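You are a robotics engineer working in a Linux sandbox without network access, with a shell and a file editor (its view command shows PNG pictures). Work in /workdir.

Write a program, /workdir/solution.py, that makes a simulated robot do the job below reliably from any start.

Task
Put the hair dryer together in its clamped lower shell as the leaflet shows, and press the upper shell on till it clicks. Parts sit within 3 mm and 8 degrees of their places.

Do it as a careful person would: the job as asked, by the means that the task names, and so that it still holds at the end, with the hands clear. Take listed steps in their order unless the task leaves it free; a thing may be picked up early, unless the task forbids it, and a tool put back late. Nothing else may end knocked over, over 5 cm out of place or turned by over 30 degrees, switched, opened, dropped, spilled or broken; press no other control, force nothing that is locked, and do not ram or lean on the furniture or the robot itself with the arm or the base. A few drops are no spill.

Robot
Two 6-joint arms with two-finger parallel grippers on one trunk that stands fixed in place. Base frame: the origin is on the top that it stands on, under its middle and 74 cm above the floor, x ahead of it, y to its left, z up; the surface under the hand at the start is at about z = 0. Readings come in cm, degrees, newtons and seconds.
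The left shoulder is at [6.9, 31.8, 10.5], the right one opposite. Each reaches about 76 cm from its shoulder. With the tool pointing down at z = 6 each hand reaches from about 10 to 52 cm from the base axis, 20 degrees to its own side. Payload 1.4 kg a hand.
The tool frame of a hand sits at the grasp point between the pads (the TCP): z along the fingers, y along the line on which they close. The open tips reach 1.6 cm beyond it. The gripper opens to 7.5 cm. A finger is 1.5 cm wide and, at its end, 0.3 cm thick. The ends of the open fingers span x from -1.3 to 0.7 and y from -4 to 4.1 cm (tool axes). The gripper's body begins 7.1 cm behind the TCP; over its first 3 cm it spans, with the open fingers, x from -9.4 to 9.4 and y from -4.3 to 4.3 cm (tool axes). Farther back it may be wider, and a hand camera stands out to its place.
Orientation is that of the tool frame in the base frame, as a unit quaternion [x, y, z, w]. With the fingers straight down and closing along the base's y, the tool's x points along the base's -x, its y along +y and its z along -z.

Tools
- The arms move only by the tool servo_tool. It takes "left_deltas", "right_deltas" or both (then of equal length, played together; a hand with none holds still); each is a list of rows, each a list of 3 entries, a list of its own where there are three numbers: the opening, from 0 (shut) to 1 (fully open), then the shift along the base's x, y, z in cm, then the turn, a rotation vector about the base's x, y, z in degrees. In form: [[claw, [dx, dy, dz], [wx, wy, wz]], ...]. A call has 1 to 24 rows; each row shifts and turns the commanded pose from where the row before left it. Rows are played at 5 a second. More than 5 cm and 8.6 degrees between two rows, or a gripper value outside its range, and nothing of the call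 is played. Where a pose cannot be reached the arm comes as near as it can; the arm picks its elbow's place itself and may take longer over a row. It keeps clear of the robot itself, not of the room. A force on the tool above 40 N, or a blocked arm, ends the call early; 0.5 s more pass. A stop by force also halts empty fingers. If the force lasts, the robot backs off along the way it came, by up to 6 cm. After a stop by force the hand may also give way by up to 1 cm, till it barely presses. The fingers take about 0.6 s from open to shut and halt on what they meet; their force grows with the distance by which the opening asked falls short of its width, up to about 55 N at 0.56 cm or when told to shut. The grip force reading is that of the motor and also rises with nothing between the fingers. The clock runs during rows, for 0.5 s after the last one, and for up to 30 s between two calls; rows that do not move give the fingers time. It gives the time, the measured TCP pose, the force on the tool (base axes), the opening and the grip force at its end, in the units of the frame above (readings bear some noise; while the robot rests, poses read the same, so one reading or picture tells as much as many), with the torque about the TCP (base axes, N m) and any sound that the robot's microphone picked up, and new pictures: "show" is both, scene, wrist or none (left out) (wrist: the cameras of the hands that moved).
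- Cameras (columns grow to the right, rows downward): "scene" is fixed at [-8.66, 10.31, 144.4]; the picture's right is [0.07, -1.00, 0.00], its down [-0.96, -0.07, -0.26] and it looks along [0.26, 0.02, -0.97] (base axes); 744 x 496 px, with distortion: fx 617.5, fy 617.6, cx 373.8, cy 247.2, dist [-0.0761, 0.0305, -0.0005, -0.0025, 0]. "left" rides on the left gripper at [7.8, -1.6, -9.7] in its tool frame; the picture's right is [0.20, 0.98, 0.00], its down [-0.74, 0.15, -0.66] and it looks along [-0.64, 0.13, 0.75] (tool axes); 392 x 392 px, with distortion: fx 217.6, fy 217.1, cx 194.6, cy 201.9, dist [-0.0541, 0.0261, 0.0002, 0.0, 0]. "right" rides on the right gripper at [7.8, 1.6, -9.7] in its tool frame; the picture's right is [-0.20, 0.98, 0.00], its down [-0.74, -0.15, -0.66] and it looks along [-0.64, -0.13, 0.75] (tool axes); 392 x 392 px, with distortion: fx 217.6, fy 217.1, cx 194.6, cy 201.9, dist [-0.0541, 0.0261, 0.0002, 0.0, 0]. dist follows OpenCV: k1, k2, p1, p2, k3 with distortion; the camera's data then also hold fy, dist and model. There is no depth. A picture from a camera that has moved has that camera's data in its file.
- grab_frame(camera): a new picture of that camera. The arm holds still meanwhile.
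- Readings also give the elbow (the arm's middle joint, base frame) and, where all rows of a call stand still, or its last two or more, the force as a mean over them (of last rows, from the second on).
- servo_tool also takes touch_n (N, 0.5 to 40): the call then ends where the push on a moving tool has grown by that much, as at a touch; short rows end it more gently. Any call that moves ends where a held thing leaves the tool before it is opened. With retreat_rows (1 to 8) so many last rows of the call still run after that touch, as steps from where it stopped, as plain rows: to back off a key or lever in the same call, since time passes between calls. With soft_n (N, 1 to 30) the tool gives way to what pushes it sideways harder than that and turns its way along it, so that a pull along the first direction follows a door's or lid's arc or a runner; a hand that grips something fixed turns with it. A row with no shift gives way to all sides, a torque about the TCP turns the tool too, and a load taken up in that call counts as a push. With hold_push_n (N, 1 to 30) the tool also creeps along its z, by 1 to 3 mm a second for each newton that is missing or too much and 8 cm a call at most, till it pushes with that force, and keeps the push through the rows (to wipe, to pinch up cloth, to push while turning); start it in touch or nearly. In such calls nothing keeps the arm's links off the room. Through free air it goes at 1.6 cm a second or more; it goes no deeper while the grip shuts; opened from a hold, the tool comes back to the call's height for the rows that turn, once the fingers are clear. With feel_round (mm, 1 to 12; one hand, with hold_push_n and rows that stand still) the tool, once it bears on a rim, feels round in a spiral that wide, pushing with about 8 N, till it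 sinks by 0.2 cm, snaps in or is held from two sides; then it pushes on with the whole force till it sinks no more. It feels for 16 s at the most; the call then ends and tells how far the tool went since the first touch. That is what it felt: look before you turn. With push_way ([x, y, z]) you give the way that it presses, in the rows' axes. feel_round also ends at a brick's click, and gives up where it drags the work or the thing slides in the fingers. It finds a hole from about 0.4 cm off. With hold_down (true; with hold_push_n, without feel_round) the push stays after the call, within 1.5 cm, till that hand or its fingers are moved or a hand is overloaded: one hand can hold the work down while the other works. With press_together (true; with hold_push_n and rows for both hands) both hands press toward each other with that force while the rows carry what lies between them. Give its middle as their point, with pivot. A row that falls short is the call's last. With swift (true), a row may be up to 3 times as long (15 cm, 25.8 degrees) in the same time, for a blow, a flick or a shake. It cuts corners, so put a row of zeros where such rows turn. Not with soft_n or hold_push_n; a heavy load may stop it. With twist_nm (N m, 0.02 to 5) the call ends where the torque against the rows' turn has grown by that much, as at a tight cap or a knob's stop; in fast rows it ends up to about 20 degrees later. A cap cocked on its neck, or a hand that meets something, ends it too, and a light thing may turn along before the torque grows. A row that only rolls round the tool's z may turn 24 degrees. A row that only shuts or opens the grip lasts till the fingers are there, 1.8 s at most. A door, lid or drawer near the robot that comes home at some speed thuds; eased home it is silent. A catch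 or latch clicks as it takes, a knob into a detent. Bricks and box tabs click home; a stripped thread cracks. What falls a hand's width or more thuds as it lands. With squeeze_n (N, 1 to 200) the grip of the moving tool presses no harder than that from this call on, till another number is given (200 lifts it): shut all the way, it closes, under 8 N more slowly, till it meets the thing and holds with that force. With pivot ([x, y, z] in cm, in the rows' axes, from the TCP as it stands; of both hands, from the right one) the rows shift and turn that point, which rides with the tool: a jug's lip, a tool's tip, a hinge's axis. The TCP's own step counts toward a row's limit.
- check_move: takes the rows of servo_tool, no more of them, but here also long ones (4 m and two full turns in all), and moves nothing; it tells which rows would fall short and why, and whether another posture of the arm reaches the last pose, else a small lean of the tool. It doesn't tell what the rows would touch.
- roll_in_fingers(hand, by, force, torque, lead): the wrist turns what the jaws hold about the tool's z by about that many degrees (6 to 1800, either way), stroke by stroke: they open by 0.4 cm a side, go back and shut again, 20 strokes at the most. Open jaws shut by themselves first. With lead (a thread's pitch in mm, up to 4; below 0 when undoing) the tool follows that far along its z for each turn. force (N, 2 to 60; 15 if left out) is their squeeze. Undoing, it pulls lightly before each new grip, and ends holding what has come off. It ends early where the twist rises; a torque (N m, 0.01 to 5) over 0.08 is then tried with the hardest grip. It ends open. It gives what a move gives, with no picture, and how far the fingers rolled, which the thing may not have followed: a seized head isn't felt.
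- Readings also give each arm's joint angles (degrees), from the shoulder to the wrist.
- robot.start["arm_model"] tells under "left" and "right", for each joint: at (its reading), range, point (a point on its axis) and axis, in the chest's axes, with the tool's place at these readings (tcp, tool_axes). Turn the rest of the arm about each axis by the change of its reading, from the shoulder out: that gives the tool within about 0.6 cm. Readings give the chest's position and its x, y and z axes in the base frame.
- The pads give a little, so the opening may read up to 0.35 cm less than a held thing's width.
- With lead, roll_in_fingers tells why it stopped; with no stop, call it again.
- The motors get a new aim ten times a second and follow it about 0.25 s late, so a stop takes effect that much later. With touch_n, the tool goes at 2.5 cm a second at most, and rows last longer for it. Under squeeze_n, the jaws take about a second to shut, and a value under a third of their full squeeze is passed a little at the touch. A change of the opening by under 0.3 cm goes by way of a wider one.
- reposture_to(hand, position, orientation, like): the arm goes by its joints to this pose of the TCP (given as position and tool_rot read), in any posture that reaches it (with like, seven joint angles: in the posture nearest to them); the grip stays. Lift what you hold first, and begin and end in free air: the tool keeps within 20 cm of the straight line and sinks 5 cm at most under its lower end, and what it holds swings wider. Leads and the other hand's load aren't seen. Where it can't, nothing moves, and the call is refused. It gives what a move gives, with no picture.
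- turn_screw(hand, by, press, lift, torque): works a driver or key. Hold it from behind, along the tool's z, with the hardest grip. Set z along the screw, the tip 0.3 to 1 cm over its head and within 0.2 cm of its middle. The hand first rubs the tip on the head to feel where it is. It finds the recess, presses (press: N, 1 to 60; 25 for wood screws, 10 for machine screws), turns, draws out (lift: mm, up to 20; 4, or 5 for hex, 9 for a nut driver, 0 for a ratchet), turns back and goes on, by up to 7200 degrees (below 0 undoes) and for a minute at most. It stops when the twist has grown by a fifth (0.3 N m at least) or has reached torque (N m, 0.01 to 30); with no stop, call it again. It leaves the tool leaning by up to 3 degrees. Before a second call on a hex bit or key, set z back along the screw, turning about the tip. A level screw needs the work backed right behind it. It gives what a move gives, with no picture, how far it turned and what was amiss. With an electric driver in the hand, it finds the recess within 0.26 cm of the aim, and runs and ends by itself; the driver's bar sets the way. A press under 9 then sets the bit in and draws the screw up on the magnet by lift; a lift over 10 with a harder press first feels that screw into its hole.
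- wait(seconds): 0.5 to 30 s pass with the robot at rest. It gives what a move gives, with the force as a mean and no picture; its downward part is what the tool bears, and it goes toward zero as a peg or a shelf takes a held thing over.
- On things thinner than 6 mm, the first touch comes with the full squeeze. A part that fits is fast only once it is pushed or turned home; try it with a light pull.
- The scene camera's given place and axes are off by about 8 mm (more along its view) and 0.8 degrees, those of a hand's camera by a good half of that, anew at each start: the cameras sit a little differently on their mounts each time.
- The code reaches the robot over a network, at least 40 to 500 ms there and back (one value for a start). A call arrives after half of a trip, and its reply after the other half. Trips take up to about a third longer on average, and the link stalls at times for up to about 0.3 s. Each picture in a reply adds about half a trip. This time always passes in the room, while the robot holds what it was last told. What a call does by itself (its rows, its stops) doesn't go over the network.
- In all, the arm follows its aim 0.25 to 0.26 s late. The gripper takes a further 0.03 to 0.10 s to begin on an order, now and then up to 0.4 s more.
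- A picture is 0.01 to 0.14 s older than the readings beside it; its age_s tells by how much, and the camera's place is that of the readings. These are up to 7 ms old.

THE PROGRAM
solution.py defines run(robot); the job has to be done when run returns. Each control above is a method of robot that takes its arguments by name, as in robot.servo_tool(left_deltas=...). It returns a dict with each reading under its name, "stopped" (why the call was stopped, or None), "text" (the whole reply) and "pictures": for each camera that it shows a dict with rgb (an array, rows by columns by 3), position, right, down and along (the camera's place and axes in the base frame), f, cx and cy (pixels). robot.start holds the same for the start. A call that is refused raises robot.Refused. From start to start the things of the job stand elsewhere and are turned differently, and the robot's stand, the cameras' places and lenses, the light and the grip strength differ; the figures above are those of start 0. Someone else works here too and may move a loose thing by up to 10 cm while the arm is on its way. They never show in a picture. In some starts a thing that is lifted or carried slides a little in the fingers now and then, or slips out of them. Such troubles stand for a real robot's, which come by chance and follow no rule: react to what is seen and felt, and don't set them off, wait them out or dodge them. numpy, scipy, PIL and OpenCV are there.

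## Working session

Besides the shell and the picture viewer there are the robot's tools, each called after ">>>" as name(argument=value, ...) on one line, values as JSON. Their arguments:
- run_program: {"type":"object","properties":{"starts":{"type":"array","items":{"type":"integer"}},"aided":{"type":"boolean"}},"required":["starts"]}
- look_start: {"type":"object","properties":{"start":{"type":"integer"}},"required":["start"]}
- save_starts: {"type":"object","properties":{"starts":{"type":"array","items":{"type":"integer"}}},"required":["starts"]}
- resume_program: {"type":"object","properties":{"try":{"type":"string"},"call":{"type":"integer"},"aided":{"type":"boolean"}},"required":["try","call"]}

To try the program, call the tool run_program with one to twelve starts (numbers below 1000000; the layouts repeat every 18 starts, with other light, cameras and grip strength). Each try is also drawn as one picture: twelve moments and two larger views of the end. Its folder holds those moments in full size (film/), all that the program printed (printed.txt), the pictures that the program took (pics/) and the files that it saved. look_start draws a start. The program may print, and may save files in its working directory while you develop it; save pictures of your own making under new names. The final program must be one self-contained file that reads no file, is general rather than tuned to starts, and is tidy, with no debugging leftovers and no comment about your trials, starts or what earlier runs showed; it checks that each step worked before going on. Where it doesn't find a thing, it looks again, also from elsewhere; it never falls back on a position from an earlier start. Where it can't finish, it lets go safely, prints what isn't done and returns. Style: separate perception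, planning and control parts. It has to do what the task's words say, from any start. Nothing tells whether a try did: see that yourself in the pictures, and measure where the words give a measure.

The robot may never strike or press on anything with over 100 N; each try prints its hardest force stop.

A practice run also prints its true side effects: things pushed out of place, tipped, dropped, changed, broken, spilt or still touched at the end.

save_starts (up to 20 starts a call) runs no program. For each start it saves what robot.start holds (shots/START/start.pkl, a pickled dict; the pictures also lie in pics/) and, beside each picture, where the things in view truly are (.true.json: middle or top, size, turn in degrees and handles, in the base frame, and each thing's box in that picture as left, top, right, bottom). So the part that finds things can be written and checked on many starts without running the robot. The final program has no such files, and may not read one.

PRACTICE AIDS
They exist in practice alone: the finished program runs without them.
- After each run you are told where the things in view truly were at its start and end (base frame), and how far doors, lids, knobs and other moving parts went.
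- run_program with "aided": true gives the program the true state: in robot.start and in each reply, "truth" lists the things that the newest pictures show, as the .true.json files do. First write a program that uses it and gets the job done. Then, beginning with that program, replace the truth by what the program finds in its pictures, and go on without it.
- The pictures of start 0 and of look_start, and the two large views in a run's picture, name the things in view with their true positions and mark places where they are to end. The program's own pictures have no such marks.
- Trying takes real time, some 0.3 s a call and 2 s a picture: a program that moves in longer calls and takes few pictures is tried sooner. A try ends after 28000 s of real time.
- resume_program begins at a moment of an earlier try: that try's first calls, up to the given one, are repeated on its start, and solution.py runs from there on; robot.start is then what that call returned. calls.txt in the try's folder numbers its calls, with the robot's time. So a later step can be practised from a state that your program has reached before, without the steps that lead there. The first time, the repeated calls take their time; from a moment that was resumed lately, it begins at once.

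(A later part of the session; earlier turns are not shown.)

```bash
cd /workdir && cat src/50_planning.py
```

```text
# ======================================================================================================================
# Planning
# ======================================================================================================================

PARK = np.array([0., -30, 0, -35, 0, 0])
CRUISE = 9.        # no loose part is that tall
UNKNOWN = 27.5     # nor is the leaflet
HOVER = 3.5
ROOM = 2.5         # degrees that are kept from the joints' limits ...
EASE = 6.          # ... and where there is a free choice


def other_hand(hand):
    return HANDS[hand == HANDS[0]]


def raised(T, height):
    """A tool pose drawn back by that much, as nearly upward as open fingers can leave a part."""
    closing = T[..., :3, 1]
    return shift(*np.moveaxis(height * unit([0, 0, 1] - closing * closing[..., 2:]), -1, 0)) @ T


def subdivided(hand, corners, step):
    """Postures along a broken line in joint space, `step` cm or 2.6 times as many degrees apart at the most."""
    path = [corners[0]]
    for a, b in zip(corners, corners[1:]):
        poses = tool_pose(hand, np.linspace(a, b, 9))
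        moves = difference(poses[:-1], poses[1:])
        size = max(8 * length(moves[:, :3]).max(), 8 * length(moves[:, 3:]).max() / 2.6, abs(b - a).max() / 3.5)
        path += list(np.linspace(a, b, int(np.ceil(size / step)) + 1)[1:])


class Space:
    """The room that one arm has, with what it holds."""
    MARGIN = .7    # kept by all but the fingers and their load

    def __init__(self, world, hand, opening=None, but=(), loaded=True, other=None):
        self.world, self.hand, self.blocks = world, hand, world.blocks(but)
        self.opening = world.opening[hand] if opening is None else opening
        self.other = world.balls(other_hand(hand)) if other is None else robot_balls(other_hand(hand), other, FULL_OPENING)
        self.floor = 0 if LEAFLET in world.known else UNKNOWN
        part = world.held(hand) if loaded else None
        self.load = [np.insert(apply(world.belief.local(part.name), thinned(part.mesh.points, 80)), 3, .05, 1)] if part else []

    def measure(self, q, opening=None, margin=MARGIN):
        """For each posture, the least gap to anything and the height of the hand's lowest point."""
        centres, radii = robot_balls(self.hand, q, self.opening if opening is None else opening, self.load)
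        radii = radii + margin * (np.arange(len(radii)) <= ARM_BALL_COUNT + len(PALM_BALLS))
        upper, wrist = len(LINK_BALLS[0]) + len(LINK_BALLS[1]), ARM_BALL_COUNT
        lowest = (centres[:, upper:, 2] - radii[upper:]).min(1)
        gaps = [lowest - self.floor, (self.world.wall_distance(centres[:, upper - 2:]) - radii[upper - 2:]).min(1) + 2]

        points, sizes = centres[:, upper - 3:], radii[upper - 3:]
        low, high = points.min((0, 1)) - 9, points.max((0, 1)) + 9
        for block in self.blocks:
            if length(block.T[:3, 3] - np.clip(block.T[:3, 3], low, high)) < length(block.half):
                gaps.append((block.distance(points) - sizes).min(1))
        gaps.append((length(centres[:, wrist:, None] - centres[:, None, :upper + 2])
                     - radii[wrist:, None] - radii[:upper + 2]).min((1, 2)) + margin)
        near = length(self.other[0] - np.clip(self.other[0], low, high)) < self.other[1]
        if near.any():
            gaps.append((length(points[:, :, None] - self.other[0][near]) - sizes[:, None] - self.other[1][near]).min((1, 2)) - 1)
        return np.min(gaps, 0), lowest

    def gaps(self, q, *options):
        return np.concatenate([self.measure(q[k:k + 64], *options)[0] for k in range(0, len(q), 64)])

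    def way_out(self, q):
        """Postures that take the hand straight up from q, leaning where that is needed to reach."""
        (gap,), (lowest,) = self.measure(q[None])
        T, heights = tool_pose(self.hand, q), np.arange(0, min(CRUISE + 1.5 - lowest, 12), .7)
        best, merit = q[None], -np.inf
        if len(heights) < 2 or self.floor:
            return best
        outward = -rz(q[0])[:3, 1]
        for lean, axis in [(0, outward)] + [(lean, axis) for lean in (12, 24, 36) for axis in (T[:3, 1], -T[:3, 1], outward)]:
            steps = np.c_[0 * heights, 0 * heights, heights, np.outer(lean * np.clip((heights - 1) / 8, 0, 1), axis)]
            path = joint_angles(self.hand, stepped(T, steps))
            path = path[:np.argmin(np.r_[joint_room(path) > min(ROOM, joint_room(q)) - .5, False])]
            gaps, lows = self.measure(path) if len(path) else ([], [])
            count = np.argmin(np.r_[np.greater(gaps, min(gap, .4) - .15), False])
            if count and min(lows[count - 1], CRUISE) + min(gaps[count - 1], 1.5) - lean / 30 > merit:
                best, merit = path[:count], min(lows[count - 1], CRUISE) + min(gaps[count - 1], 1.5) - lean / 30
            if merit > CRUISE:
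                break
        return best

    def shortfall(self, corners):
        """By how much a way fails to keep its distance. Near its ends it may be as close and as low as they are."""
        path = subdivided(self.hand, corners, 1.5)
        gaps, lows = self.measure(path)
        steps = np.arange(len(path))
        need_gap = np.minimum(1.5, np.minimum(gaps[0] + .1 * steps, gaps[-1] + .1 * steps[::-1]) - .3)
        need_low = np.minimum(CRUISE, np.minimum(lows[0] + .3 * steps, lows[-1] + .3 * steps[::-1]) - 1.5)
        return max((need_gap - gaps).max(), (need_low - lows).max() / 3)

    def path(self, start, goal):
        """Postures from start to goal, one for each row of a move, or None."""
        ends = tool_pose(self.hand, np.array([start, goal]))
        if length(ends[0, :3, 3] - ends[1, :3, 3]) < 10 and abs(goal - start).max() < 40 and self.shortfall([start, goal]) <= 0:
            return subdivided(self.hand, [start, goal], 1.5)
        out, back = self.way_out(start), self.way_out(goal)[::-1]
        a, b = out[-1], back[0]

        def drawn_in(q, share):
            return q + share * (PARK - q) * [0, 1, 1, 1, 1, 0]
        shares = sorted(grid(*[(0, .12, .3, .6, 1)] * 2).tolist(), key=sum)
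        ways = [[a, drawn_in(a, first), drawn_in(b, second), b] for first, second in shares]
        for _ in range(120):
            p, r = (drawn_in(q, self.world.rng.uniform()) + self.world.rng.normal(0, [15, 10, 10, 10, 10, 30]) for q in (a, b))
            ways += [[a, p, r, b]] * bool(joint_room(np.array([p, r])).min() > EASE)
        way, least = None, 1.4
        for other in ways:
            if least > 0 and (shortfall := self.shortfall(other)) < least:
                way, least = other, shortfall
        if way is None:
            return None
        return np.vstack([out[:-1:2], subdivided(self.hand, way, 2.4 if self.load else 3.), back[:0:-2][::-1]])


def camera_poses(world, hand, q):
    return tool_pose(hand, q) @ world.belief.local((hand, 'mount'))


def survey_views(world, hand, count):
    """Postures whose pictures add most to the top view."""
    q = world.rng.uniform([-95, -50, -40, -75, -50, -115], [95, 35, 60, 15, 50, 115], (2500, 6))
    q[:, 3] -= q[:, 1] + q[:, 2]
    q = q[(joint_room(q) > EASE) & (tool_pose(hand, q)[:, 2, 3] > 14)]
    cells = TopView.CELLS[::10, ::10].reshape(-1, 2)
    wanted = (world.wall_distance(cells) > -3 - 20 * (LEAFLET not in world.known)) & (cells[:, 0] > 0)
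    wanted &= length(cells - BASE[hand][:2]) < np.minimum(length(cells - BASE[other_hand(hand)][:2]) + 15, 75)
    seen = world.overview.layer(0)[1][::10, ::10].ravel()[wanted]
    cameras = camera_poses(world, hand, q)
    P = apply(inv(cameras), np.insert(cells[wanted], 2, 0, 1))
    x, y = np.moveaxis(P[..., :2] / np.maximum(P[..., 2:], .1), -1, 0)
    worth = ((abs(x) < .8) & (y > -.85) & (y < -.05)) * np.clip(215 * cameras[:, 2:3, 3] / np.square(P).sum(-1), 0, 6) ** 2
    space, views = Space(world, hand, other=PARK), []
    for _ in range(count):
        gains = np.log((seen + worth + 5) / (seen + 5)).sum(1)
        order = np.argsort(-gains)[:300]
        free = order[space.gaps(q[order]) > 2.5]
        if len(free):
            views.append(q[free[0]])
            seen = seen + worth[free[0]]
    return sorted(views, key=lambda view: view[0])


def close_view(world, hand, target, radius, but=(), avoid=()):
    """Cost and posture of a good look at a target, from another side than the places to avoid; or None."""
    count, rng = 3000, world.rng
    azimuth = np.degrees(np.arctan2(*(target - BASE[hand])[1::-1]))
    swing, pitch, side, roll, far = rng.uniform([-30, -70, -40, -115, 1], [30, 15, 40, 115, 2], (count, 5)).T
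    rays = unit(np.c_[rng.uniform([-.3, -.55], [.3, -.2], (count, 2)), np.ones(count)]) * ((18 + radius) * far)[:, None]
    T = rz(azimuth + swing) @ ry(pitch) @ rx(side) @ rz(roll) @ DOWN
    T[:, :3, 3] = target - (T[:, :3, :3] @ apply(world.belief.local((hand, 'mount')), rays)[..., None])[..., 0]
    q = joint_angles(hand, T)
    q, far = q[joint_room(q) > EASE], far[joint_room(q) > EASE]
    eyes = camera_poses(world, hand, q)[:, :3, 3]
    sight = unit(eyes - target)
    cost = 2 * far + 6 * (sight[:, 2] - .88) ** 2 + abs(q - world.belief.joints(hand)).sum(1) / 400 + abs(q[:, 5]) / 300
    for place in avoid:
        cost += 3 * np.exp(-np.square(sight - unit(place - target)).sum(1) / .3)
    order = np.argsort(cost)[:128]
    if not len(order):
        return None
    gaps, lows = Space(world, hand, other=PARK).measure(q[order])
    lines = target + np.linspace(.08, .9, 25)[:, None] * (eyes[order] - target)[:, None]
    hidden = np.min([block.distance(lines).min(1) for block in world.blocks(but)], 0) < .4
    cost = cost[order] + 4 * hidden + np.where((gaps > 2) & (lows > CRUISE - 1), 0, np.inf)
    return (cost.min(), q[order[cost.argmin()]]) if np.isfinite(cost.min()) else None


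@dataclass(eq=False)
class Grip:
    T: np.ndarray        # the tool's pose in the part's frame
    width: float
    cost: float
    taken: bool = False  # a grip that is already taken may come nearer to the limits


@dataclass(eq=False)
class Step:
    """Where a hand is to take hold of a part, or to let go of the one that it holds."""
    hand: str
    tool: np.ndarray
    width: float
    seated: bool


def hand_balls(hand, opening):
    return np.vstack([PALM_BALLS, CAMERA_BALL[hand], finger_balls(opening)])


def grips_of(hand, part):
    """All grips that touch a part with the pads alone."""
    grips = []
    for pinch in part.pinches:
        balls = hand_balls(hand, pinch.width + .3)
        for (rank, standoff), side, tilt in product(enumerate(pinch.standoffs), (0, 180), range(-180, 180, 10)):
            T = pinch.T @ rz(side) @ ry(tilt) @ shift(z=standoff + TIP) @ DOWN
            if min((block.distance(apply(T, balls[:, :3])) - balls[:, 3]).min() for block in part.blocks) > 0:
                grips.append(Grip(T, pinch.width, pinch.cost + .1 * rank))
    return grips


def table_places(world, part):
    """Poses in which a part can be put down clear of everything, and what each costs."""
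    taken = world.wall_distance(TopView.CELLS) < 4
    for block in world.blocks(but=[part]):
        taken |= block.distance(np.insert(TopView.CELLS, 2, min(block.T[2, 3], 5), -1)) < .3
    clear, bare = distance_transform_edt(~taken, TopView.CELL), world.overview.share('table')
    x, y, yaw = grid(np.arange(10, 68, 5), np.arange(-55, 66, 5), np.arange(0, 180 if part.reversible and not part.round else 360, 30)).T
    usual, present = part.rests[0], part.rest_near(world.pose(part))
    places = np.concatenate([shift(x, y) @ rz(yaw) @ shift(*-part.middle(rest)[:2]) @ rest
                             for rest in [usual, present][:1 + (abs(present - usual).max() > .5)]])
    outline = apply(places, thinned(part.mesh.points, 40))[..., :2]
    at = tuple(np.moveaxis(np.clip((outline - TopView.CELLS[0, 0]) / TopView.CELL, 0, np.subtract(taken.shape, 1)), -1, 0).astype(int))
    free = clear[at].min(1)
    cost = np.exp(-free / 3) + 1.5 * (1 - bare[at].mean(1))
    return places[free > 1.5], cost[free > 1.5]


def press_pose(world, point):
    """The hand that best presses on a point of the dryer, and its pose in the dryer's frame."""
    lean, side, yaw = grid(range(-30, 31, 10), range(-30, 31, 10), range(0, 360, 30)).T
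    poses = shift(*point) @ ry(lean) @ rx(side) @ rz(yaw) @ shift(z=TIP) @ DOWN
    options = []
    for hand in HANDS:
        q = joint_angles(hand, shift(z=np.array([[0], [HOVER]])) @ world.pose(LOWER_SHELL) @ poses)
        room = joint_room(q).min(0)
        cost = np.hypot(lean, side) / 20 + np.exp(-room / 8) + abs(q[0, :, 5]) / 200 + length(world.pose(LOWER_SHELL)[:3, 3] - BASE[hand]) / 50
        order = [k for k in np.argsort(cost) if room[k] > ROOM + 1][:40]
        if order:
            gaps = Space(world, hand, 0., [UPPER_SHELL, *PARTS], other=PARK).gaps(q[0, order])
            options += [(cost[k], hand, poses[k]) for k, gap in zip(order, gaps) if gap > .5]
    return min(options, key=lambda option: option[0])[1:] if options else None


class Router:
    """Finds the best chain of grips that takes a part to its seat. Between two grips the part is put down.
    A move is a hand with a grip; each has a cost at each place. Steps that have failed before are shunned."""
    PUT_DOWN, SHUNNED = 2., 1.5

    def __init__(self, world, part, failed=()):
        self.world, self.part, self.failed = world, part, failed
        twins, self.twin_costs = part.twins
        spots, spot_costs = table_places(world, part)
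        self.places = np.concatenate([world.pose(LOWER_SHELL) @ part.seat @ twins, spots, world.pose(part) @ twins])
        self.place_costs = np.r_[self.twin_costs, spot_costs + self.PUT_DOWN, np.full(len(twins), np.inf)]
        self.seats, self.spots, self.origins = np.split(np.arange(len(self.places)), [len(twins), -len(twins)])
        self.spaces = {hand: Space(world, hand, but=[part], loaded=False, other=PARK) for hand in HANDS}
        self.moves = [(hand, grip) for hand in HANDS for grip in grips_of(hand, part)]
        self.fresh = len(self.moves)
        if holder := world.holder(part):
            self.moves += [(holder, Grip(twin @ inv(world.belief.local(part.name)), world.widths[holder], cost, True))
                           for twin, cost in zip(*part.twins)]
        self.costs = np.array([self.reach_costs(*move) for move in self.moves], np.float32)
        self.checked = np.zeros(self.costs.shape, bool)

    def postures(self, hand, grip, places):
        """Joint angles at the grip and above it."""
        T = self.places[places] @ grip.T
        return joint_angles(hand, np.array([T, raised(T, HOVER)]))

    def reach_costs(self, hand, grip):
        belief, balls, T = self.world.belief, hand_balls(hand, grip.width), self.places @ grip.T
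        lean, lowest = 180 - tilt_of(T), (T[:, 2, :3] @ balls[:, :3].T - balls[:, 3]).min(1) + T[:, 2, 3]
        places = np.flatnonzero((lean < 85) & (lowest > -.3) & (length(T[:, :3, 3] - BASE[hand]) < 78))
        q = self.postures(hand, grip, places)
        room = np.minimum(joint_room(q), joint_room(q - belief.joints(hand) + belief.posture[hand].q)).min(0) + 2.5 * grip.taken
        cost = grip.cost + np.where(places < len(self.seats), 1.2, .6) * (lean[places] / 40) ** 2
        cost += np.exp(-np.maximum(room - ROOM, 0) / 4)
        for step in self.failed:
            if step.hand == hand and len(places):
                change = difference(step.tool, T[places])
                cost += self.SHUNNED * np.exp(-np.square(change / [3, 3, 3, 25, 25, 25]).sum(1))
        costs = np.full(len(T), np.inf)
        costs[places] = np.where(room > ROOM + 1, cost, np.inf)
        return costs

    def check(self, move, places):
        """Add the cost of tight room to a move at those places. Tells if there was news."""
        places = places[~self.checked[move, places] & np.isfinite(self.costs[move, places])]
        if len(places):
            hand, grip = self.moves[move]
            q = self.postures(hand, grip, places).reshape(-1, 6)
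            wide, narrow = (self.spaces[hand].gaps(q, *options).reshape(2, -1).min(0) + .2 * grip.taken
                            for options in ((min(grip.width + .5, FULL_OPENING),), (grip.width, .15)))
            wide = np.minimum(wide, narrow)
            cost = .5 * np.exp(-np.maximum(wide, 0) / .15) + 12 * np.maximum(-wide, 0)
            self.costs[move, places] += np.where(narrow > -.1, cost, np.inf)
            self.checked[move, places] = True
        return len(places) > 0

    def chain(self):
        """Total cost, and the (move, from, to) of each step of the cheapest chain as far as it has been checked."""
        onward, stages = np.full(len(self.places), np.inf), []
        for _ in range(4):
            onward[self.seats] = 0
            totals = self.costs + (self.place_costs + onward).astype(np.float32)
            targets, carried = totals.argmin(1), totals.min(1)
            picks = (self.costs + carried[:, None])[:self.fresh]
            stages.append((targets, picks.argmin(0)))
            onward = picks.min(0)
        held = len(self.moves) > self.fresh
        starts = carried[self.fresh:] if held else onward[self.origins] + self.twin_costs
        steps, place = [], None if held else self.origins[starts.argmin()]
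        for targets, picks in stages[::-1]:
            move = self.fresh + starts.argmin() if place is None else picks[place]
            steps.append((move, place, targets[move]))
            place = targets[move]
            if place in self.seats:
                break
        return starts.min(), steps

    def step(self, move, place):
        hand, grip = self.moves[move]
        return Step(hand, self.places[place] @ grip.T, grip.width, place in self.seats)

    def next_step(self):
        """The first step of the best chain, or None."""
        for _ in range(1500):
            cost, steps = self.chain()
            if not np.isfinite(cost):
                return None
            news = False
            for move, origin, target in steps:
                news |= self.check(move, np.unique([target, *([] if origin is None else [origin])]))
                if news:
                    self.check(move, np.argsort(self.costs[move] + self.place_costs)[:12])
            if not news:
                move, origin, target = steps[0]
                return self.step(move, target if origin is None else origin)
        return None

    def way_to_table(self):
        """A step that puts the part that is held down anywhere, or None."""
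        move = self.fresh + self.twin_costs.argmin()
        self.check(move, self.spots[np.argsort((self.costs[move] + self.place_costs)[self.spots])[:100]])
        costs = np.where(self.checked[move], self.costs[move] + self.place_costs, np.inf)[self.spots]
        return self.step(move, self.spots[costs.argmin()]) if np.isfinite(costs.min()) else None
```

```bash
cd /workdir && cat src/60_arm.py
```

```text
# ======================================================================================================================
# Control: one arm
# ======================================================================================================================

class Setback(Exception):
    """A step did not work out. The job goes on from how things stand."""


def line(start, goal, step):
    """Poses along a straight line, without its start."""
    move = difference(start, goal)
    count = int(max(length(move[:3]) / step, length(move[3:]) / (3 * step))) + 1
    return list(stepped(start, np.outer(np.arange(1, count + 1) / count, move)))


class Arm:
    """Moves a hand to true poses. The bias is what the command needs on top to overcome sag and friction."""
    BIAS_LIMIT = np.array([1., 1., 1.4, 3., 3., 3.])
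    CLOSE = np.array([.01, .01, .03, .08, .08, .08])
    USUAL_LAG = np.array([.9, .9, 1.6, 2.6, 2.6, 2.6])
    TOUCH, FIRM = .7, 1.1    # a hand that lags so far behind its aim has met something, or pushes on it

    def __init__(self, robot, world, hand):
        self.robot, self.world, self.hand = robot, world, hand
        self.command, self.bias = read_pose(robot.start, hand), np.zeros(6)
        self.claw, self.reply, self.clicked = min(world.opening[hand] / FULL_OPENING, 1.), robot.start, False

    @property
    def tool(self):
        return self.world.belief.tool(self.hand)

    def command_at(self, q):
        """The command that takes the joints to q."""
        plain = tool_pose(self.hand, np.clip(self.world.belief.readings_at(self.hand, q), JOINT_LOW - 1, JOINT_HIGH + 1))
        biased = stepped(plain, self.bias)
        return biased if joint_room(joint_angles(self.hand, biased)) > -3 else plain

    def command_for(self, T):
        q = self.world.belief.joints_for(self.hand, T)
        if joint_room(q) < -4:
            raise Setback(f'the {self.hand} hand cannot reach there')
        return self.command_at(q)

    def resync(self):
        """Take the measured pose for the commanded one, which is not known after a stop."""
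        self.command, self.bias = read_pose(self.reply, self.hand), np.zeros(6)

    def send(self, commands, **options):
        """Play commanded poses. Steps that are too long for one row are split."""
        poses = [self.command]
        for command in commands:
            move = difference(poses[-1], command)
            poses += line(poses[-1], command, 2.5) if length(move[:3]) > 4.8 or length(move[3:]) > 8.4 else [command]
        for first in range(0, len(poses) - 1, 24):
            part = np.array(poses[first:first + 25])
            rows = [[self.claw, step[:3].tolist(), step[3:].tolist()] for step in difference(part[:-1], part[1:])]
            self.reply = self.robot.servo_tool(**{f'{self.hand}_deltas': rows}, show='none', **options)
            self.world.read(self.reply)
            self.clicked |= any(word in str(self.reply.get('heard')) for word in ('snap', 'click'))
            self.command = part[-1]
            if self.reply['stopped'] or 'out of reach' in self.reply['text']:
                self.resync()
                raise Setback(self.reply['stopped'] or f'the {self.hand} hand fell short')

    def set_opening(self, opening, **options):
        self.claw = float(np.clip(opening / FULL_OPENING, 0, 1))
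        self.send([self.command] * 2, **options)

    def look(self):
        return self.world.picture(self.hand, self.robot.grab_frame(camera=self.hand)['pictures'][self.hand])

    def travel(self, q, opening=None):
        """Go to a posture by a clear path. An empty hand takes on a new opening on the way."""
        widest = max(self.world.opening[self.hand], opening or 0)
        path = Space(self.world, self.hand, widest).path(self.world.belief.joints(self.hand), q)
        if path is None:
            raise Setback(f'no clear path for the {self.hand} hand')
        if opening is not None:
            self.claw = min(opening / FULL_OPENING, 1.)
        commands = []
        for posture in path[1:]:
            self.bias *= .8
            commands.append(self.command_at(posture))
        self.send(commands + commands[-1:])
        if (abs(difference(self.command, read_pose(self.reply, self.hand))) > self.USUAL_LAG).any():
            self.send([self.command] * 3)
            if (abs(difference(self.command, read_pose(self.reply, self.hand))) > self.USUAL_LAG).any():
                self.resync()
                self.send([self.command_at(q)] * 2)

    def glide(self, goal, step=.7):
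        """Go to a pose in a straight line."""
        self.send([self.command_for(T) for T in line(self.tool, goal, step)])

    def height_over(self, goal):
        return self.tool[2, 3] - goal[2, 3]

    def correct(self, goal, upward=True):
        """Add to the bias from what is missing to the goal."""
        error = difference(self.tool, goal)
        error -= np.clip(error, -self.CLOSE, self.CLOSE)
        error[2] = error[2] if upward else min(error[2], 0)
        self.bias = np.clip(self.bias + .6 * error, -self.BIAS_LIMIT, self.BIAS_LIMIT)

    def settle(self, goal, sideways, upward=.2, tries=6):
        """Go to a pose and work off the remaining error."""
        self.glide(goal)
        for _ in range(tries):
            error = difference(self.tool, goal)
            if length(error[:2]) < sideways and abs(error[2]) < upward and length(error[3:]) < 1:
                break
            self.correct(goal)
            self.send([self.command_for(goal)])

    def line_up(self, goal, height, sideways):
        """Come down in short steps to that height over a pose. The joints do not turn back, so friction stays the same."""
        aim = shift(z=self.height_over(goal)) @ goal
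        self.send([self.command_for(aim)])
        for _ in range(12):
            error, left = difference(self.tool, goal), self.height_over(goal)
            if left < height + .12 and length(error[:2]) < sideways and length(error[3:]) < .5:
                break
            self.correct(aim, upward=False)
            aim = shift(z=np.clip(height, left - .3, left)) @ goal
            self.send([self.command_for(aim)])

    def lower(self, goal, sideways=.3, lag=TOUCH):
        """Go down in short steps, each once the hand is on the line to a pose, till something holds it up."""
        aim, waited = self.height_over(goal), 0
        while aim > -2.5 and self.height_over(goal) - aim < lag:
            self.correct(shift(z=self.height_over(goal)) @ goal)
            astray = length(difference(self.tool, goal)[:2]) > sideways and self.height_over(goal) > .4
            waited = waited + 1 if astray and waited < 2 else 0
            aim -= 0 if waited else .3
            self.send([self.command_for(shift(z=aim) @ goal)])

    def wriggle(self, goal, size):
        """Circle round the line to a pose under a light push."""
        centre = self.command_for(shift(z=self.height_over(goal) - .4) @ goal)
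        angle = np.arange(23) * .9
        radius = size * np.minimum(np.minimum(angle / 4, 1), (angle[-1] - angle) / 9)
        steps = np.c_[np.cos(angle), np.sin(angle), 0 * angle, 0 * angle, 0 * angle, 3 * np.sin(.6 * angle)]
        self.send(list(stepped(centre, steps * radius[:, None])))

    def push(self, goal, depth):
        """Aim that far below the present height, on the line down to a pose."""
        self.send(line(self.command, self.command_for(shift(z=self.height_over(goal) - depth) @ goal), .2))
```

```bash
cd /workdir && cat src/70_job.py
```

```text
# ======================================================================================================================
# Control: the job
# ======================================================================================================================

class Assembly:
    TRIES = 24                                   # steps that one part may take
    PATIENCE = 4                                 # times that the same setback may come
    SQUEEZE = 35.
    MOVED = [1.5, 1.5, .1, 1, 1, 12]             # what may have happened to a part on the table ...
    SLIPPED = [.4, .01, .4, .1, 8, .1]           # ... in the fingers ...
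    NUDGED = [.4, .4, .4, 5, 5, 5]               # ... and in the dryer

    def __init__(self, robot):
        self.robot, self.world = robot, World(robot.start)
        self.arms = {hand: Arm(robot, self.world, hand) for hand in HANDS}
        self.fitted, self.oriented, self.trusted, self.failed = [], set(), None, []

    # ---- looking

    def park(self, hand):
        if abs(self.world.belief.joints(hand) - PARK).max() > 5:
            self.arms[hand].travel(PARK)

    def arm(self, hand):
        """An arm to work with, once the other is out of its way."""
        self.park(other_hand(hand))
        return self.arms[hand]

    def scene(self):
        return self.world.picture('scene', self.robot.grab_frame(camera='scene')['pictures']['scene'])

    def look(self, arm):
        """A picture from a hand, which also tells anew where the arm is against the fixture and the rack."""
        picture = arm.look()
        for thing in (LOWER_SHELL, RACK):
            if thing in self.world.known and self.world.best_pictures([picture], thing, self.world.pose(thing), .03):
                self.world.track(picture, thing)
        return picture

    def prepare(self):
        """Find how the cameras sit on the hands, raise the arms and find the workplace."""
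        world = self.world
        world.survey.append(world.picture('scene', self.robot.start['pictures']['scene']))
        world.map_room()
        for hand in HANDS:
            world.calibrate(world.picture(hand, self.robot.start['pictures'][hand]))
        for hand in HANDS:
            self.park(hand)
        world.survey.append(self.scene())
        world.study_survey()
        for _ in range(3):
            self.survey()
            if all(thing in world.known for thing in (LOWER_SHELL, RACK, LEAFLET)):
                break
        if LOWER_SHELL not in world.known:
            raise Setback('the lower shell was not found')
        self.take_stock(world.survey[::-1][:-1])

    def survey(self, count=3):
        """Look over the table with both hands."""
        world, pictures = self.world, []
        for hand in HANDS:
            for k, q in enumerate(survey_views(world, hand, count)):
                with suppress(Setback):
                    self.arm(hand).travel(q, (5., 2.6)[k % 2])
                    pictures.append(self.arms[hand].look())
                    world.calibrate(pictures[-1])
                    for thing in (LOWER_SHELL, RACK, LEAFLET):
                        if thing in world.known and world.best_pictures(pictures[-1:], thing, world.pose(thing)):
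                            world.track(pictures[-1], thing)
        world.survey += pictures
        world.study_survey()
        return pictures

    def take_stock(self, pictures):
        """Look for the parts whose places are not known, those that are plainest to see first."""
        for part in sorted(PARTS, key=lambda part: (part is not UPPER_SHELL, -part.clarity)):
            if part not in self.world.known and part not in self.fitted:
                self.world.recognise(part, pictures)

    def close_look(self, place, thing, earlier=()):
        """A picture of a place from near by, from another side than the earlier ones."""
        eyes = [picture.pose[:3, 3] for picture in earlier]
        views = [(*view, hand) for hand in HANDS if (view := close_view(self.world, hand, place, thing.mesh.radius, [thing], eyes))]
        if not views:
            raise Setback(f'no way to look at the {thing.name}')
        _, q, hand = min(views, key=lambda view: view[0] + 2 * bool(earlier and view[2] != earlier[0].camera))
        self.arm(hand).travel(q, FULL_OPENING)
        return self.look(self.arms[hand])

    def inspect(self, part, place):
        """Find out how a part lies near that place, from two sides or more."""
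        world = self.world
        hints = [world.pose(part)] if part in world.known else []
        earlier = hints if part in self.oriented else []
        pictures = [self.close_look(place, part)]
        for enough in (np.inf, World.SURE, World.GOOD + .05, World.GOOD + .05):
            quality = world.recognise(part, pictures, place, hints)
            if quality > enough and world.settle_direction(part, pictures, earlier):
                self.oriented.add(part)
                self.check_neighbours(part, pictures)
                return True
            if len(pictures) == 4 or len(pictures) > 1 and not quality:
                return False
            place = part.middle(world.pose(part)) if quality else place
            pictures.append(self.close_look(place, part, pictures))

    def check_neighbours(self, part, pictures):
        """Bring the loose parts around a part up to date, so that the hand keeps clear of them."""
        world = self.world
        for other in PARTS:
            if other in world.known and other not in [part, *self.fitted, *DISC_PARTS]:
                T = world.pose(other)
                near = length(other.middle(T) - part.middle(world.pose(part))) < 10 + other.mesh.radius
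                views = world.best_pictures(pictures, other, T)[:2] if near else []
                if views and not any([world.track(picture, other, self.MOVED) for picture in views]):
                    if not world.recognise(other, pictures, other.middle(T)):
                        world.put(other, T, self.MOVED)

    def find(self, part):
        """Make sure of a loose part: where it was seen last, then wherever new pictures suggest."""
        world = self.world
        if part in world.known and self.inspect(part, part.middle(world.pose(part))):
            return
        for thorough in (False, True):
            world.forget(part)
            pictures = self.survey() if thorough else []
            for hand in HANDS:
                self.park(hand)
            pictures.append(self.scene())
            seen = [part.middle(world.pose(part))] if world.recognise(part, pictures) else []
            for place in seen or world.candidates(part, pictures)[:1 + 2 * thorough]:
                if self.inspect(part, place):
                    return
        world.forget(part)
        raise Setback(f'the {part.name} was not found')

    # ---- handling

    def above(self, hand, T):
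        q = self.world.belief.joints_for(hand, raised(T, HOVER))
        if joint_room(q) < -1:
            raise Setback(f'the {hand} hand cannot reach there')
        return q

    def pick(self, arm, part, planned, width):
        world, hand = self.world, arm.hand
        grip = inv(world.pose(part)) @ planned
        way = joint_angles(hand, raised(planned, np.c_[[0, 1, 2, HOVER]]))
        openings = np.minimum(width + np.array([2.2, 1.5, 1., .7, .5]), FULL_OPENING)
        space = Space(world, hand, but=[part])
        opening = next((opening for opening in openings if space.gaps(way, opening, 0).min() > .1), openings[-1])
        arm.travel(self.above(hand, planned), opening)
        for height, leeway in ((HOVER, self.MOVED), (1.6, None)):
            arm.settle(raised(world.pose(part) @ grip, height), .05 * height + .05)
            fit = world.track(self.look(arm), part, leeway)
            change = difference(planned, world.pose(part) @ grip)
            if leeway and not fit or length(change[:3]) > 2.5 or length(change[3:]) > 15:
                raise Setback(f'the {part.name} is not where it was')
        goal = world.pose(part) @ grip
        if opening < width + 1.2 and abs(goal[2, 1]) < .1:
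            arm.line_up(goal, .3, .06)
        arm.settle(goal, .08, .12)
        arm.set_opening(0, squeeze_n=self.SQUEEZE)
        world.widths[hand] = width
        if not self.holds(arm):
            self.let_go(arm, opening)
            raise Setback(f'the fingers did not close on the {part.name}')
        off = untwist(inv(arm.tool) @ world.pose(part) @ grip) * [1, 0, 1, 0, 1, 0]
        world.put(part, twist(off) @ inv(grip), [.1, .03, .1, .5, 2, .5], hand)
        arm.glide(shift(z=HOVER) @ arm.tool, .5)
        self.check_hold(arm, part)

    def holds(self, arm):
        return -.36 < self.world.opening[arm.hand] - self.world.widths[arm.hand] < .3 and self.world.opening[arm.hand] > .1

    def check_hold(self, arm, part):
        """See that a part is still in the fingers, and how."""
        if not self.holds(arm):
            raise Setback(f'the {part.name} slipped out')
        self.world.track(self.look(arm), part, self.SLIPPED)

    def let_go(self, arm, opening):
        """Stop pressing, open the fingers as far as there is room, and draw them up."""
        arm.send([arm.command_for(arm.tool)])
        part = self.world.held(arm.hand)
        if part:
            self.world.belief.hand_over(part.name, None)
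        arm.set_opening(opening)
        reached = self.world.opening[arm.hand]
        if reached < min(opening, FULL_OPENING) - .12:
            arm.set_opening(reached - .05)
        arm.glide(raised(arm.tool, HOVER), .5)

    def put_down(self, arm, part, place):
        world = self.world
        place = shift(z=world.support(part.middle(place)[:2], 1.)[0]) @ place

        def goal():
            return place @ inv(world.belief.local(part.name))
        arm.travel(self.above(arm.hand, goal()))
        self.check_hold(arm, part)
        arm.settle(shift(z=1.6) @ goal(), .3, .4)
        arm.line_up(goal(), .9, .3)
        arm.lower(goal())
        world.touch_down(part, place[2, 3])
        self.let_go(arm, world.widths[arm.hand] + 1.2)
        world.belief.loosen(part.name, [.2, .2, .05, 1, 1, 3])
        self.trusted = part if world.track(self.look(arm), part, self.MOVED) else None

    def work_in(self, arm, goal):
        """Lower a part into its seat, wriggling where it catches. Tells whether it has gone all the way."""
        for size in (0, .45, .65, .85):
            if size:
                arm.wriggle(goal, size)
            arm.lower(goal, .07, arm.FIRM if size else arm.TOUCH)
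            if arm.height_over(goal) < .2 and length(difference(arm.tool, goal)[:2]) < .2:
                return True
        return arm.height_over(goal) < .3 and length(difference(arm.tool, goal)[:2]) < .2

    def insert(self, arm, part, seat):
        world = self.world

        def goal():
            return world.pose(LOWER_SHELL) @ seat @ inv(world.belief.local(part.name))
        arm.travel(self.above(arm.hand, goal()))
        self.check_hold(arm, part)
        for attempt in range(3):
            arm.settle(shift(z=part.entry + 1.3) @ goal(), .2, .3)
            arm.line_up(goal(), part.entry + .8, .15)
            self.check_hold(arm, part)
            arm.line_up(goal(), part.entry + .25, .05)
            if self.work_in(arm, goal()):
                break
            arm.glide(shift(z=part.entry + 2) @ goal())
            world.belief.loosen(part.name, np.multiply(self.SLIPPED, .25))
        else:
            raise Setback(f'the {part.name} did not go in')
        self.let_go(arm, world.widths[arm.hand] + .5)
        world.belief.loosen(part.name, [.08, .08, .1, 1, 1, 1])
        picture = self.look(arm)
        if not ((world.track(picture, part) or world.track(picture, part, self.NUDGED)) and self.in_place(part)):
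            raise Setback(f'the {part.name} does not sit right')

    def press(self, point):
        """Press on a point of the upper shell with shut fingers, harder and harder till it clicks."""
        world = self.world
        hand, T = press_pose(world, point) or (None, None)
        if hand is None:
            raise Setback('no hand can press there')
        arm = self.arm(hand)
        arm.travel(self.above(hand, world.pose(LOWER_SHELL) @ T), 0.)
        self.look(arm)
        goal = world.pose(LOWER_SHELL) @ T
        arm.settle(shift(z=1.6) @ goal, .2, .3)
        arm.line_up(goal, .9, .15)
        arm.lower(goal)
        for depth in (1.4, 2.2, 3., 3.6):
            arm.push(goal, depth)
            if arm.clicked or arm.reply[f'{hand}_force'][2] > 25:
                break
        arm.glide(shift(z=HOVER) @ goal)
        world.track(self.look(arm), UPPER_SHELL, self.NUDGED)

    def in_place(self, part):
        distance, angle = part.misfit(self.world.in_dryer(part))
        return distance < .28 and angle < 7

    # ---- the job

    def advance(self, part):
        """Take a part one step nearer to its place. Tells whether it is there."""
        world = self.world
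        if not world.holder(part) and self.trusted is not part:
            self.find(part)
            if self.in_place(part):
                return True
        self.trusted = None
        step = Router(world, part, self.failed).next_step()
        if step is None:
            raise Setback(f'no grip takes the {part.name} to its place')
        self.failed.append(step)
        self.carry_out(step, part)
        self.failed = self.failed[:-1] if world.holder(part) else []
        return step.seated

    def carry_out(self, step, part):
        world, arm = self.world, self.arm(step.hand)
        if not world.holder(part):
            self.pick(arm, part, step.tool, step.width)
        elif step.seated:
            self.insert(arm, part, inv(world.pose(LOWER_SHELL)) @ step.tool @ world.belief.local(part.name))
        else:
            self.put_down(arm, part, step.tool @ world.belief.local(part.name))

    def recover(self):
        """After a setback, see what the hands still hold, and take them out of the work."""
        world = self.world
        for arm in self.arms.values():
            with suppress(Setback):
                stopped = arm.reply.get('stopped')
                arm.send([arm.command] * 4)
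                if stopped:
                    arm.resync()
            part = world.held(arm.hand)
            if part and not self.holds(arm):
                T = world.pose(part)
                self.oriented.discard(part)
                world.put(part, shift(z=min(0, part.seat[2, 3] - T[2, 3])) @ T, self.MOVED)

    def fit(self, part):
        """Bring a part to its place."""
        self.trusted = part if part in DISC_PARTS and part in self.world.known else None
        self.failed, setbacks = [], []
        for _ in range(self.TRIES):
            try:
                if self.advance(part):
                    self.fitted.append(part)
                    return
            except Setback as setback:
                print(f'{part.name}: {setback}')
                self.recover()
                setbacks.append(str(setback))
                if setbacks.count(setbacks[-1]) == self.PATIENCE:
                    break
        raise Setback(f'the {part.name} could not be fitted')

    def check_inside(self):
        """Look at all that has been fitted. Gives the parts that are not in their places."""
        world, doubted = self.world, list(self.fitted)
        for part in doubted:
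            world.belief.loosen(part.name, [.05, .05, .05, 1, 1, 1])
        pictures = []
        while doubted and len(pictures) < 6:
            pictures.append(self.close_look(doubted[0].middle(world.pose(doubted[0])), doubted[0], pictures[-1:]))
            shown = [part for part in doubted if world.best_pictures(pictures[-1:], part, world.pose(part))]
            good = [part for part in shown if world.track(pictures[-1], part) and self.in_place(part)]
            doubted = [part for part in doubted[1:] + doubted[:1] if part not in good]
        return [part for part in PARTS if part in doubted]

    def close(self):
        """Set the upper shell on and press it till it clicks."""
        for arm in self.arms.values():
            arm.clicked = False
        self.fit(UPPER_SHELL)
        for point in PRESS_POINTS:
            try:
                self.press(point)
            except Setback as setback:
                print(f'pressing: {setback}')
                self.recover()
            if any(arm.clicked for arm in self.arms.values()):
                return
        raise Setback('the upper shell did not click')

    def withdraw(self):
        """Put down what is still held and take the hands clear."""
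        for arm in self.arms.values():
            part = self.world.held(arm.hand)
            if part:
                with suppress(Setback):
                    if step := Router(self.world, part).way_to_table():
                        self.carry_out(step, part)
            with suppress(Setback):
                self.park(arm.hand)

    def run(self):
        try:
            self.prepare()
            for part in PARTS[:-1]:
                self.fit(part)
            for part in self.check_inside():
                self.fitted.remove(part)
                self.fit(part)
            self.close()
            print('The hair dryer is assembled and its upper shell has clicked home.')
        except Setback as setback:
            missing = ', '.join(part.name for part in PARTS if part not in self.fitted) or 'none'
            print(f'Not done: {setback}. Parts that are not in their places: {missing}.')
        self.withdraw()


def run(robot):
    Assembly(robot).run()
```

```bash
cd /workdir && cat dev/trace_.py dev/drivers.py dev/ed.py
```

```text
"""dev wrapper: logs calls, pictures and world snapshots; drivers"""
import pickle, time, copy, os, traceback, numpy as np, sys
np.set_printoptions(precision=2, suppress=True, linewidth=190)
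class Tap:
    def __init__(s, robot):
        s._r, s.start, s.Refused, s.n, s.f, s.truth, s.last = robot, robot.start, robot.Refused, 0, open('calls.pkl', 'wb'), {}, robot.start
        s.note('start', {}, robot.start)
    def note(s, name, kw, r):
        for t in r.get('truth', []): s.truth[t['name']] = t
        pickle.dump((name, kw, r), s.f); s.f.flush(); s.last = r
    def __getattr__(s, name):
        def call(**kw):
            r = getattr(s._r, name)(**kw); s.n += 1; s.note(name, kw, r)
            if r.get('stopped'): print('   [%d] STOPPED' % s.n, r['stopped'])
            for l in r.get('text','').splitlines():
                if any(x in l for x in ('sound','heard','click','thud','crack','microphone')): print('   [%d]' % s.n, l)
            return r
        return call
def drive(S, robot, name, arg):
    import importlib, drivers
    tap = Tap(robot); t = time.process_time()
    try: getattr(drivers, name)(S, tap, arg)
    except Exception: traceback.print_exc(file=sys.stdout)
    import resource
    print('calls', tap.n, 'cpu %.0f s' % (time.process_time() - t), 'robot time', tap.last.get('t'), 'MB', resource.getrusage(0).ru_maxrss // 1024)
def load(run):
    out = []
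    with open(f'/workdir/runs/{run}/calls.pkl', 'rb') as f:
        while True:
            try: out.append(pickle.load(f))
            except EOFError: return out
import numpy as np, pickle, time, functools
NAMES={'upper shell':'upper dryer shell'}
def instrument(S, tap):
    f=open('log.txt','w'); tr=open('tracks.pkl','wb'); st={'goal':None}
    def log(*a): print('[%d]'%tap.n,*a,file=f,flush=True)
    def wrap(cls,name):
        def deco(fn):
            old=getattr(cls,name); setattr(cls,name,lambda self,*a,**k: fn(old,self,*a,**k))
        return deco
    def yaw(T): return np.degrees(np.arctan2(T[1,0]-T[0,1],T[0,0]+T[1,1]))
    def vs(w,th):
        t=tap.truth.get(NAMES.get(th.name,th.name))
        if th not in w.known or th not in S.PARTS: return ''
        T=w.pose(th); s='at %s y%.0f'%(th.middle(T),yaw(T))
        if t: s+=' err %s y%.0f (t%s)'%(th.middle(T)-t['centre'],(yaw(T)-t['yaw']-90+90)%180-90,t['tilt'])
        if w.holder(th): s+=' loc %s'%(S.untwist(w.belief.local(th.name)@S.inv(st.get('L',np.eye(4))))*[1,1,1,57.3,57.3,57.3])
        return s
    @wrap(S.World,'picture')
    def _(old,w,cam,data): p=old(w,cam,data); p.n=tap.n; return p
    @wrap(S.World,'track')
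    def _(old,w,p,th,*a,**k):
        with w.at(p): T0=w.relation(p,th)(w.belief.x)
        fit=old(w,p,th,*a,**k)
        with w.at(p): T1=w.relation(p,th)(w.belief.x)
        pickle.dump((p.n,p.camera,th.name,T0,T1,fit and fit.quality),tr); tr.flush()
        d=S.difference(p.pose@T0,p.pose@T1)
        log('  track',p.n,th.name,'q%.2f c%.2f e%.2f n%d d%s'%(fit.quality,fit.colours,fit.edges,fit.size,d) if fit else 'FAIL',vs(w,th)); return fit
    @wrap(S.World,'recognise')
    def _(old,w,th,pics,*a):
        t=time.process_time(); q=old(w,th,pics,*a); log('recognise',th.name,[p.n for p in pics],'q%.2f'%q,vs(w,th),'%.0fs'%(time.process_time()-t))
        for p in pics[-3:] if a else []:
            if q:
                with w.at(p): T1=w.relation(p,th)(w.belief.x)
                pickle.dump((p.n,p.camera,th.name,T1,T1,q),tr)
        return q
    @wrap(S.Router,'next_step')
    def _(old,r):
        t0=time.process_time(); out=old(r); cost,steps=r.chain()
        log('ROUTE',r.part.name,'NONE' if out is None else ' > '.join('%s lean%.0f w%.1f to %s'%(r.moves[m][0],180-S.tilt_of(r.places[t]@r.moves[m][1].T),r.moves[m][1].width,r.places[t][:2,3].round()) for m,o,t in steps)+' %.1f (%.0fs)'%(cost,time.process_time()-t0)); return out
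    @wrap(S.Arm,'send')
    def _(old,arm,*a,**k):
        try: return old(arm,*a,**k)
        finally:
            if st['goal'] is not None: log('     ',st['what'],S.difference(st['goal'],arm.tool),'F',np.round(arm.reply[arm.hand+'_force'],1),'o',arm.reply[arm.hand+'_opening'])
    for name in ('settle','line_up','push','lower','wriggle'):
        @wrap(S.Arm,name)
        def _(old,arm,goal,*a,name=name,**k):
            st['goal'],st['what']=goal,name
            try: return old(arm,goal,*a,**k)
            finally: st['goal']=None
    @wrap(S.Arm,'set_opening')
    def _(old,arm,o,**k): old(arm,o,**k); log('opening',arm.hand,'%.2f ->'%o,arm.reply[arm.hand+'_opening'],'grip',arm.reply[arm.hand+'_grasp_force'])
    for name in ('pick','put_down','insert','find','press','recover','survey','check_inside'):
        if hasattr(S.Assembly,name):
            @wrap(S.Assembly,name)
            def _(old,job,*a,name=name,**k):
                if name=='pick': st['L']=S.inv(a[2])@job.world.pose(a[1])
                log(name.upper(),*[getattr(x,'name',getattr(x,'hand','')) for x in a],'t',tap.last.get('t'))
                try: return old(job,*a,**k)
                except S.Setback as e: log('SETBACK',e); raise
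    @wrap(S.Assembly,'in_place')
    def _(old,job,part):
        ok=old(job,part); T=job.world.in_dryer(part)
        if S.length(T[:3,3]-part.seat[:3,3])<3: log('IN PLACE?',part.name,ok,T[:3,3]-part.seat[:3,3],np.round(part.misfit(T),2),'truth',tap.truth.get(NAMES.get(part.name,part.name)))
        return ok
    return log
def job(S, tap, arg):
    log=instrument(S,tap); job=S.Assembly(tap)
    if arg is None: return job.run()
    job.prepare()
    for k in arg:
        try: job.fit(S.PARTS[k]) if k<10 else job.close()
        except S.Setback as e:
            print('GAVE UP',e)
            if any(job.world.held(h) for h in S.HANDS): break
    print('fitted',[p.name[:6] for p in job.fitted])
    job.withdraw()
def dither(S, tap, arg):
    job=S.Assembly(tap); w=job.world; rng=np.random.default_rng(1); hand='left'; arm=job.arms[hand]
    w.survey.append(w.picture('scene', tap.start['pictures']['scene'])); w.map_room()
    for h in S.HANDS: job.park(h)
    A=np.array([.45,.8,.6,.7,.45,.5])
    def wave(amp,n,rep): return np.repeat([amp*(1-k/n)*(-1)**k for k in range(n)],rep)
    modes={'plain':None,'1.3/6/1':wave(1.3,6,1),'2/8/1':wave(2,8,1),'1.2/6/2':wave(1.2,6,2)}
    res={m:[] for m in modes}
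    w.survey.append(job.scene()); w.study_survey(); base=S.shift(38,22,13.5)@S.ry(-12)@S.DOWN
    arm.travel(S.joint_angles(hand,base))
    for trial in range(9):
        for m,wv in modes.items():
            goal=S.stepped(base,rng.uniform(-1,1,6)*[2,3,1,2,2,4]); arm.bias*=.5
            arm.glide(S.shift(z=1.5)@goal); arm.glide(goal); E=[S.difference(goal,arm.tool)]
            for k in range(4):
                if wv is None: arm.correct(goal); arm.send([arm.command_for(goal)])
                else:
                    if k: arm.correct(goal)
                    else: arm.bias*=1
                    c=arm.command_for(goal); q=S.joint_angles(hand,c)
                    arm.send(list(S.tool_pose(hand,q+np.outer(wv,A*[1,1,-1,1,1,1])))+[c])
                E.append(S.difference(goal,arm.tool))
            res[m].append(E)
    for m,E in res.items():
        E=np.array(E); print(m); 
        for k in range(5): print('   ',k,'rms',np.sqrt((E[:,k]**2).mean(0)).round(3).tolist())
def sub(f,*pairs):
    s=open(f).read()
    for a,b in pairs:
        assert s.count(a)==1,(f,a,s.count(a)); s=s.replace(a,b)
    open(f,'w').write(s)
def between(f,a,b,new):
    s=open(f).read(); i=s.index(a); j=s.index(b,i) if b else len(s); open(f,'w').write(s[:i]+new+s[j:])
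```

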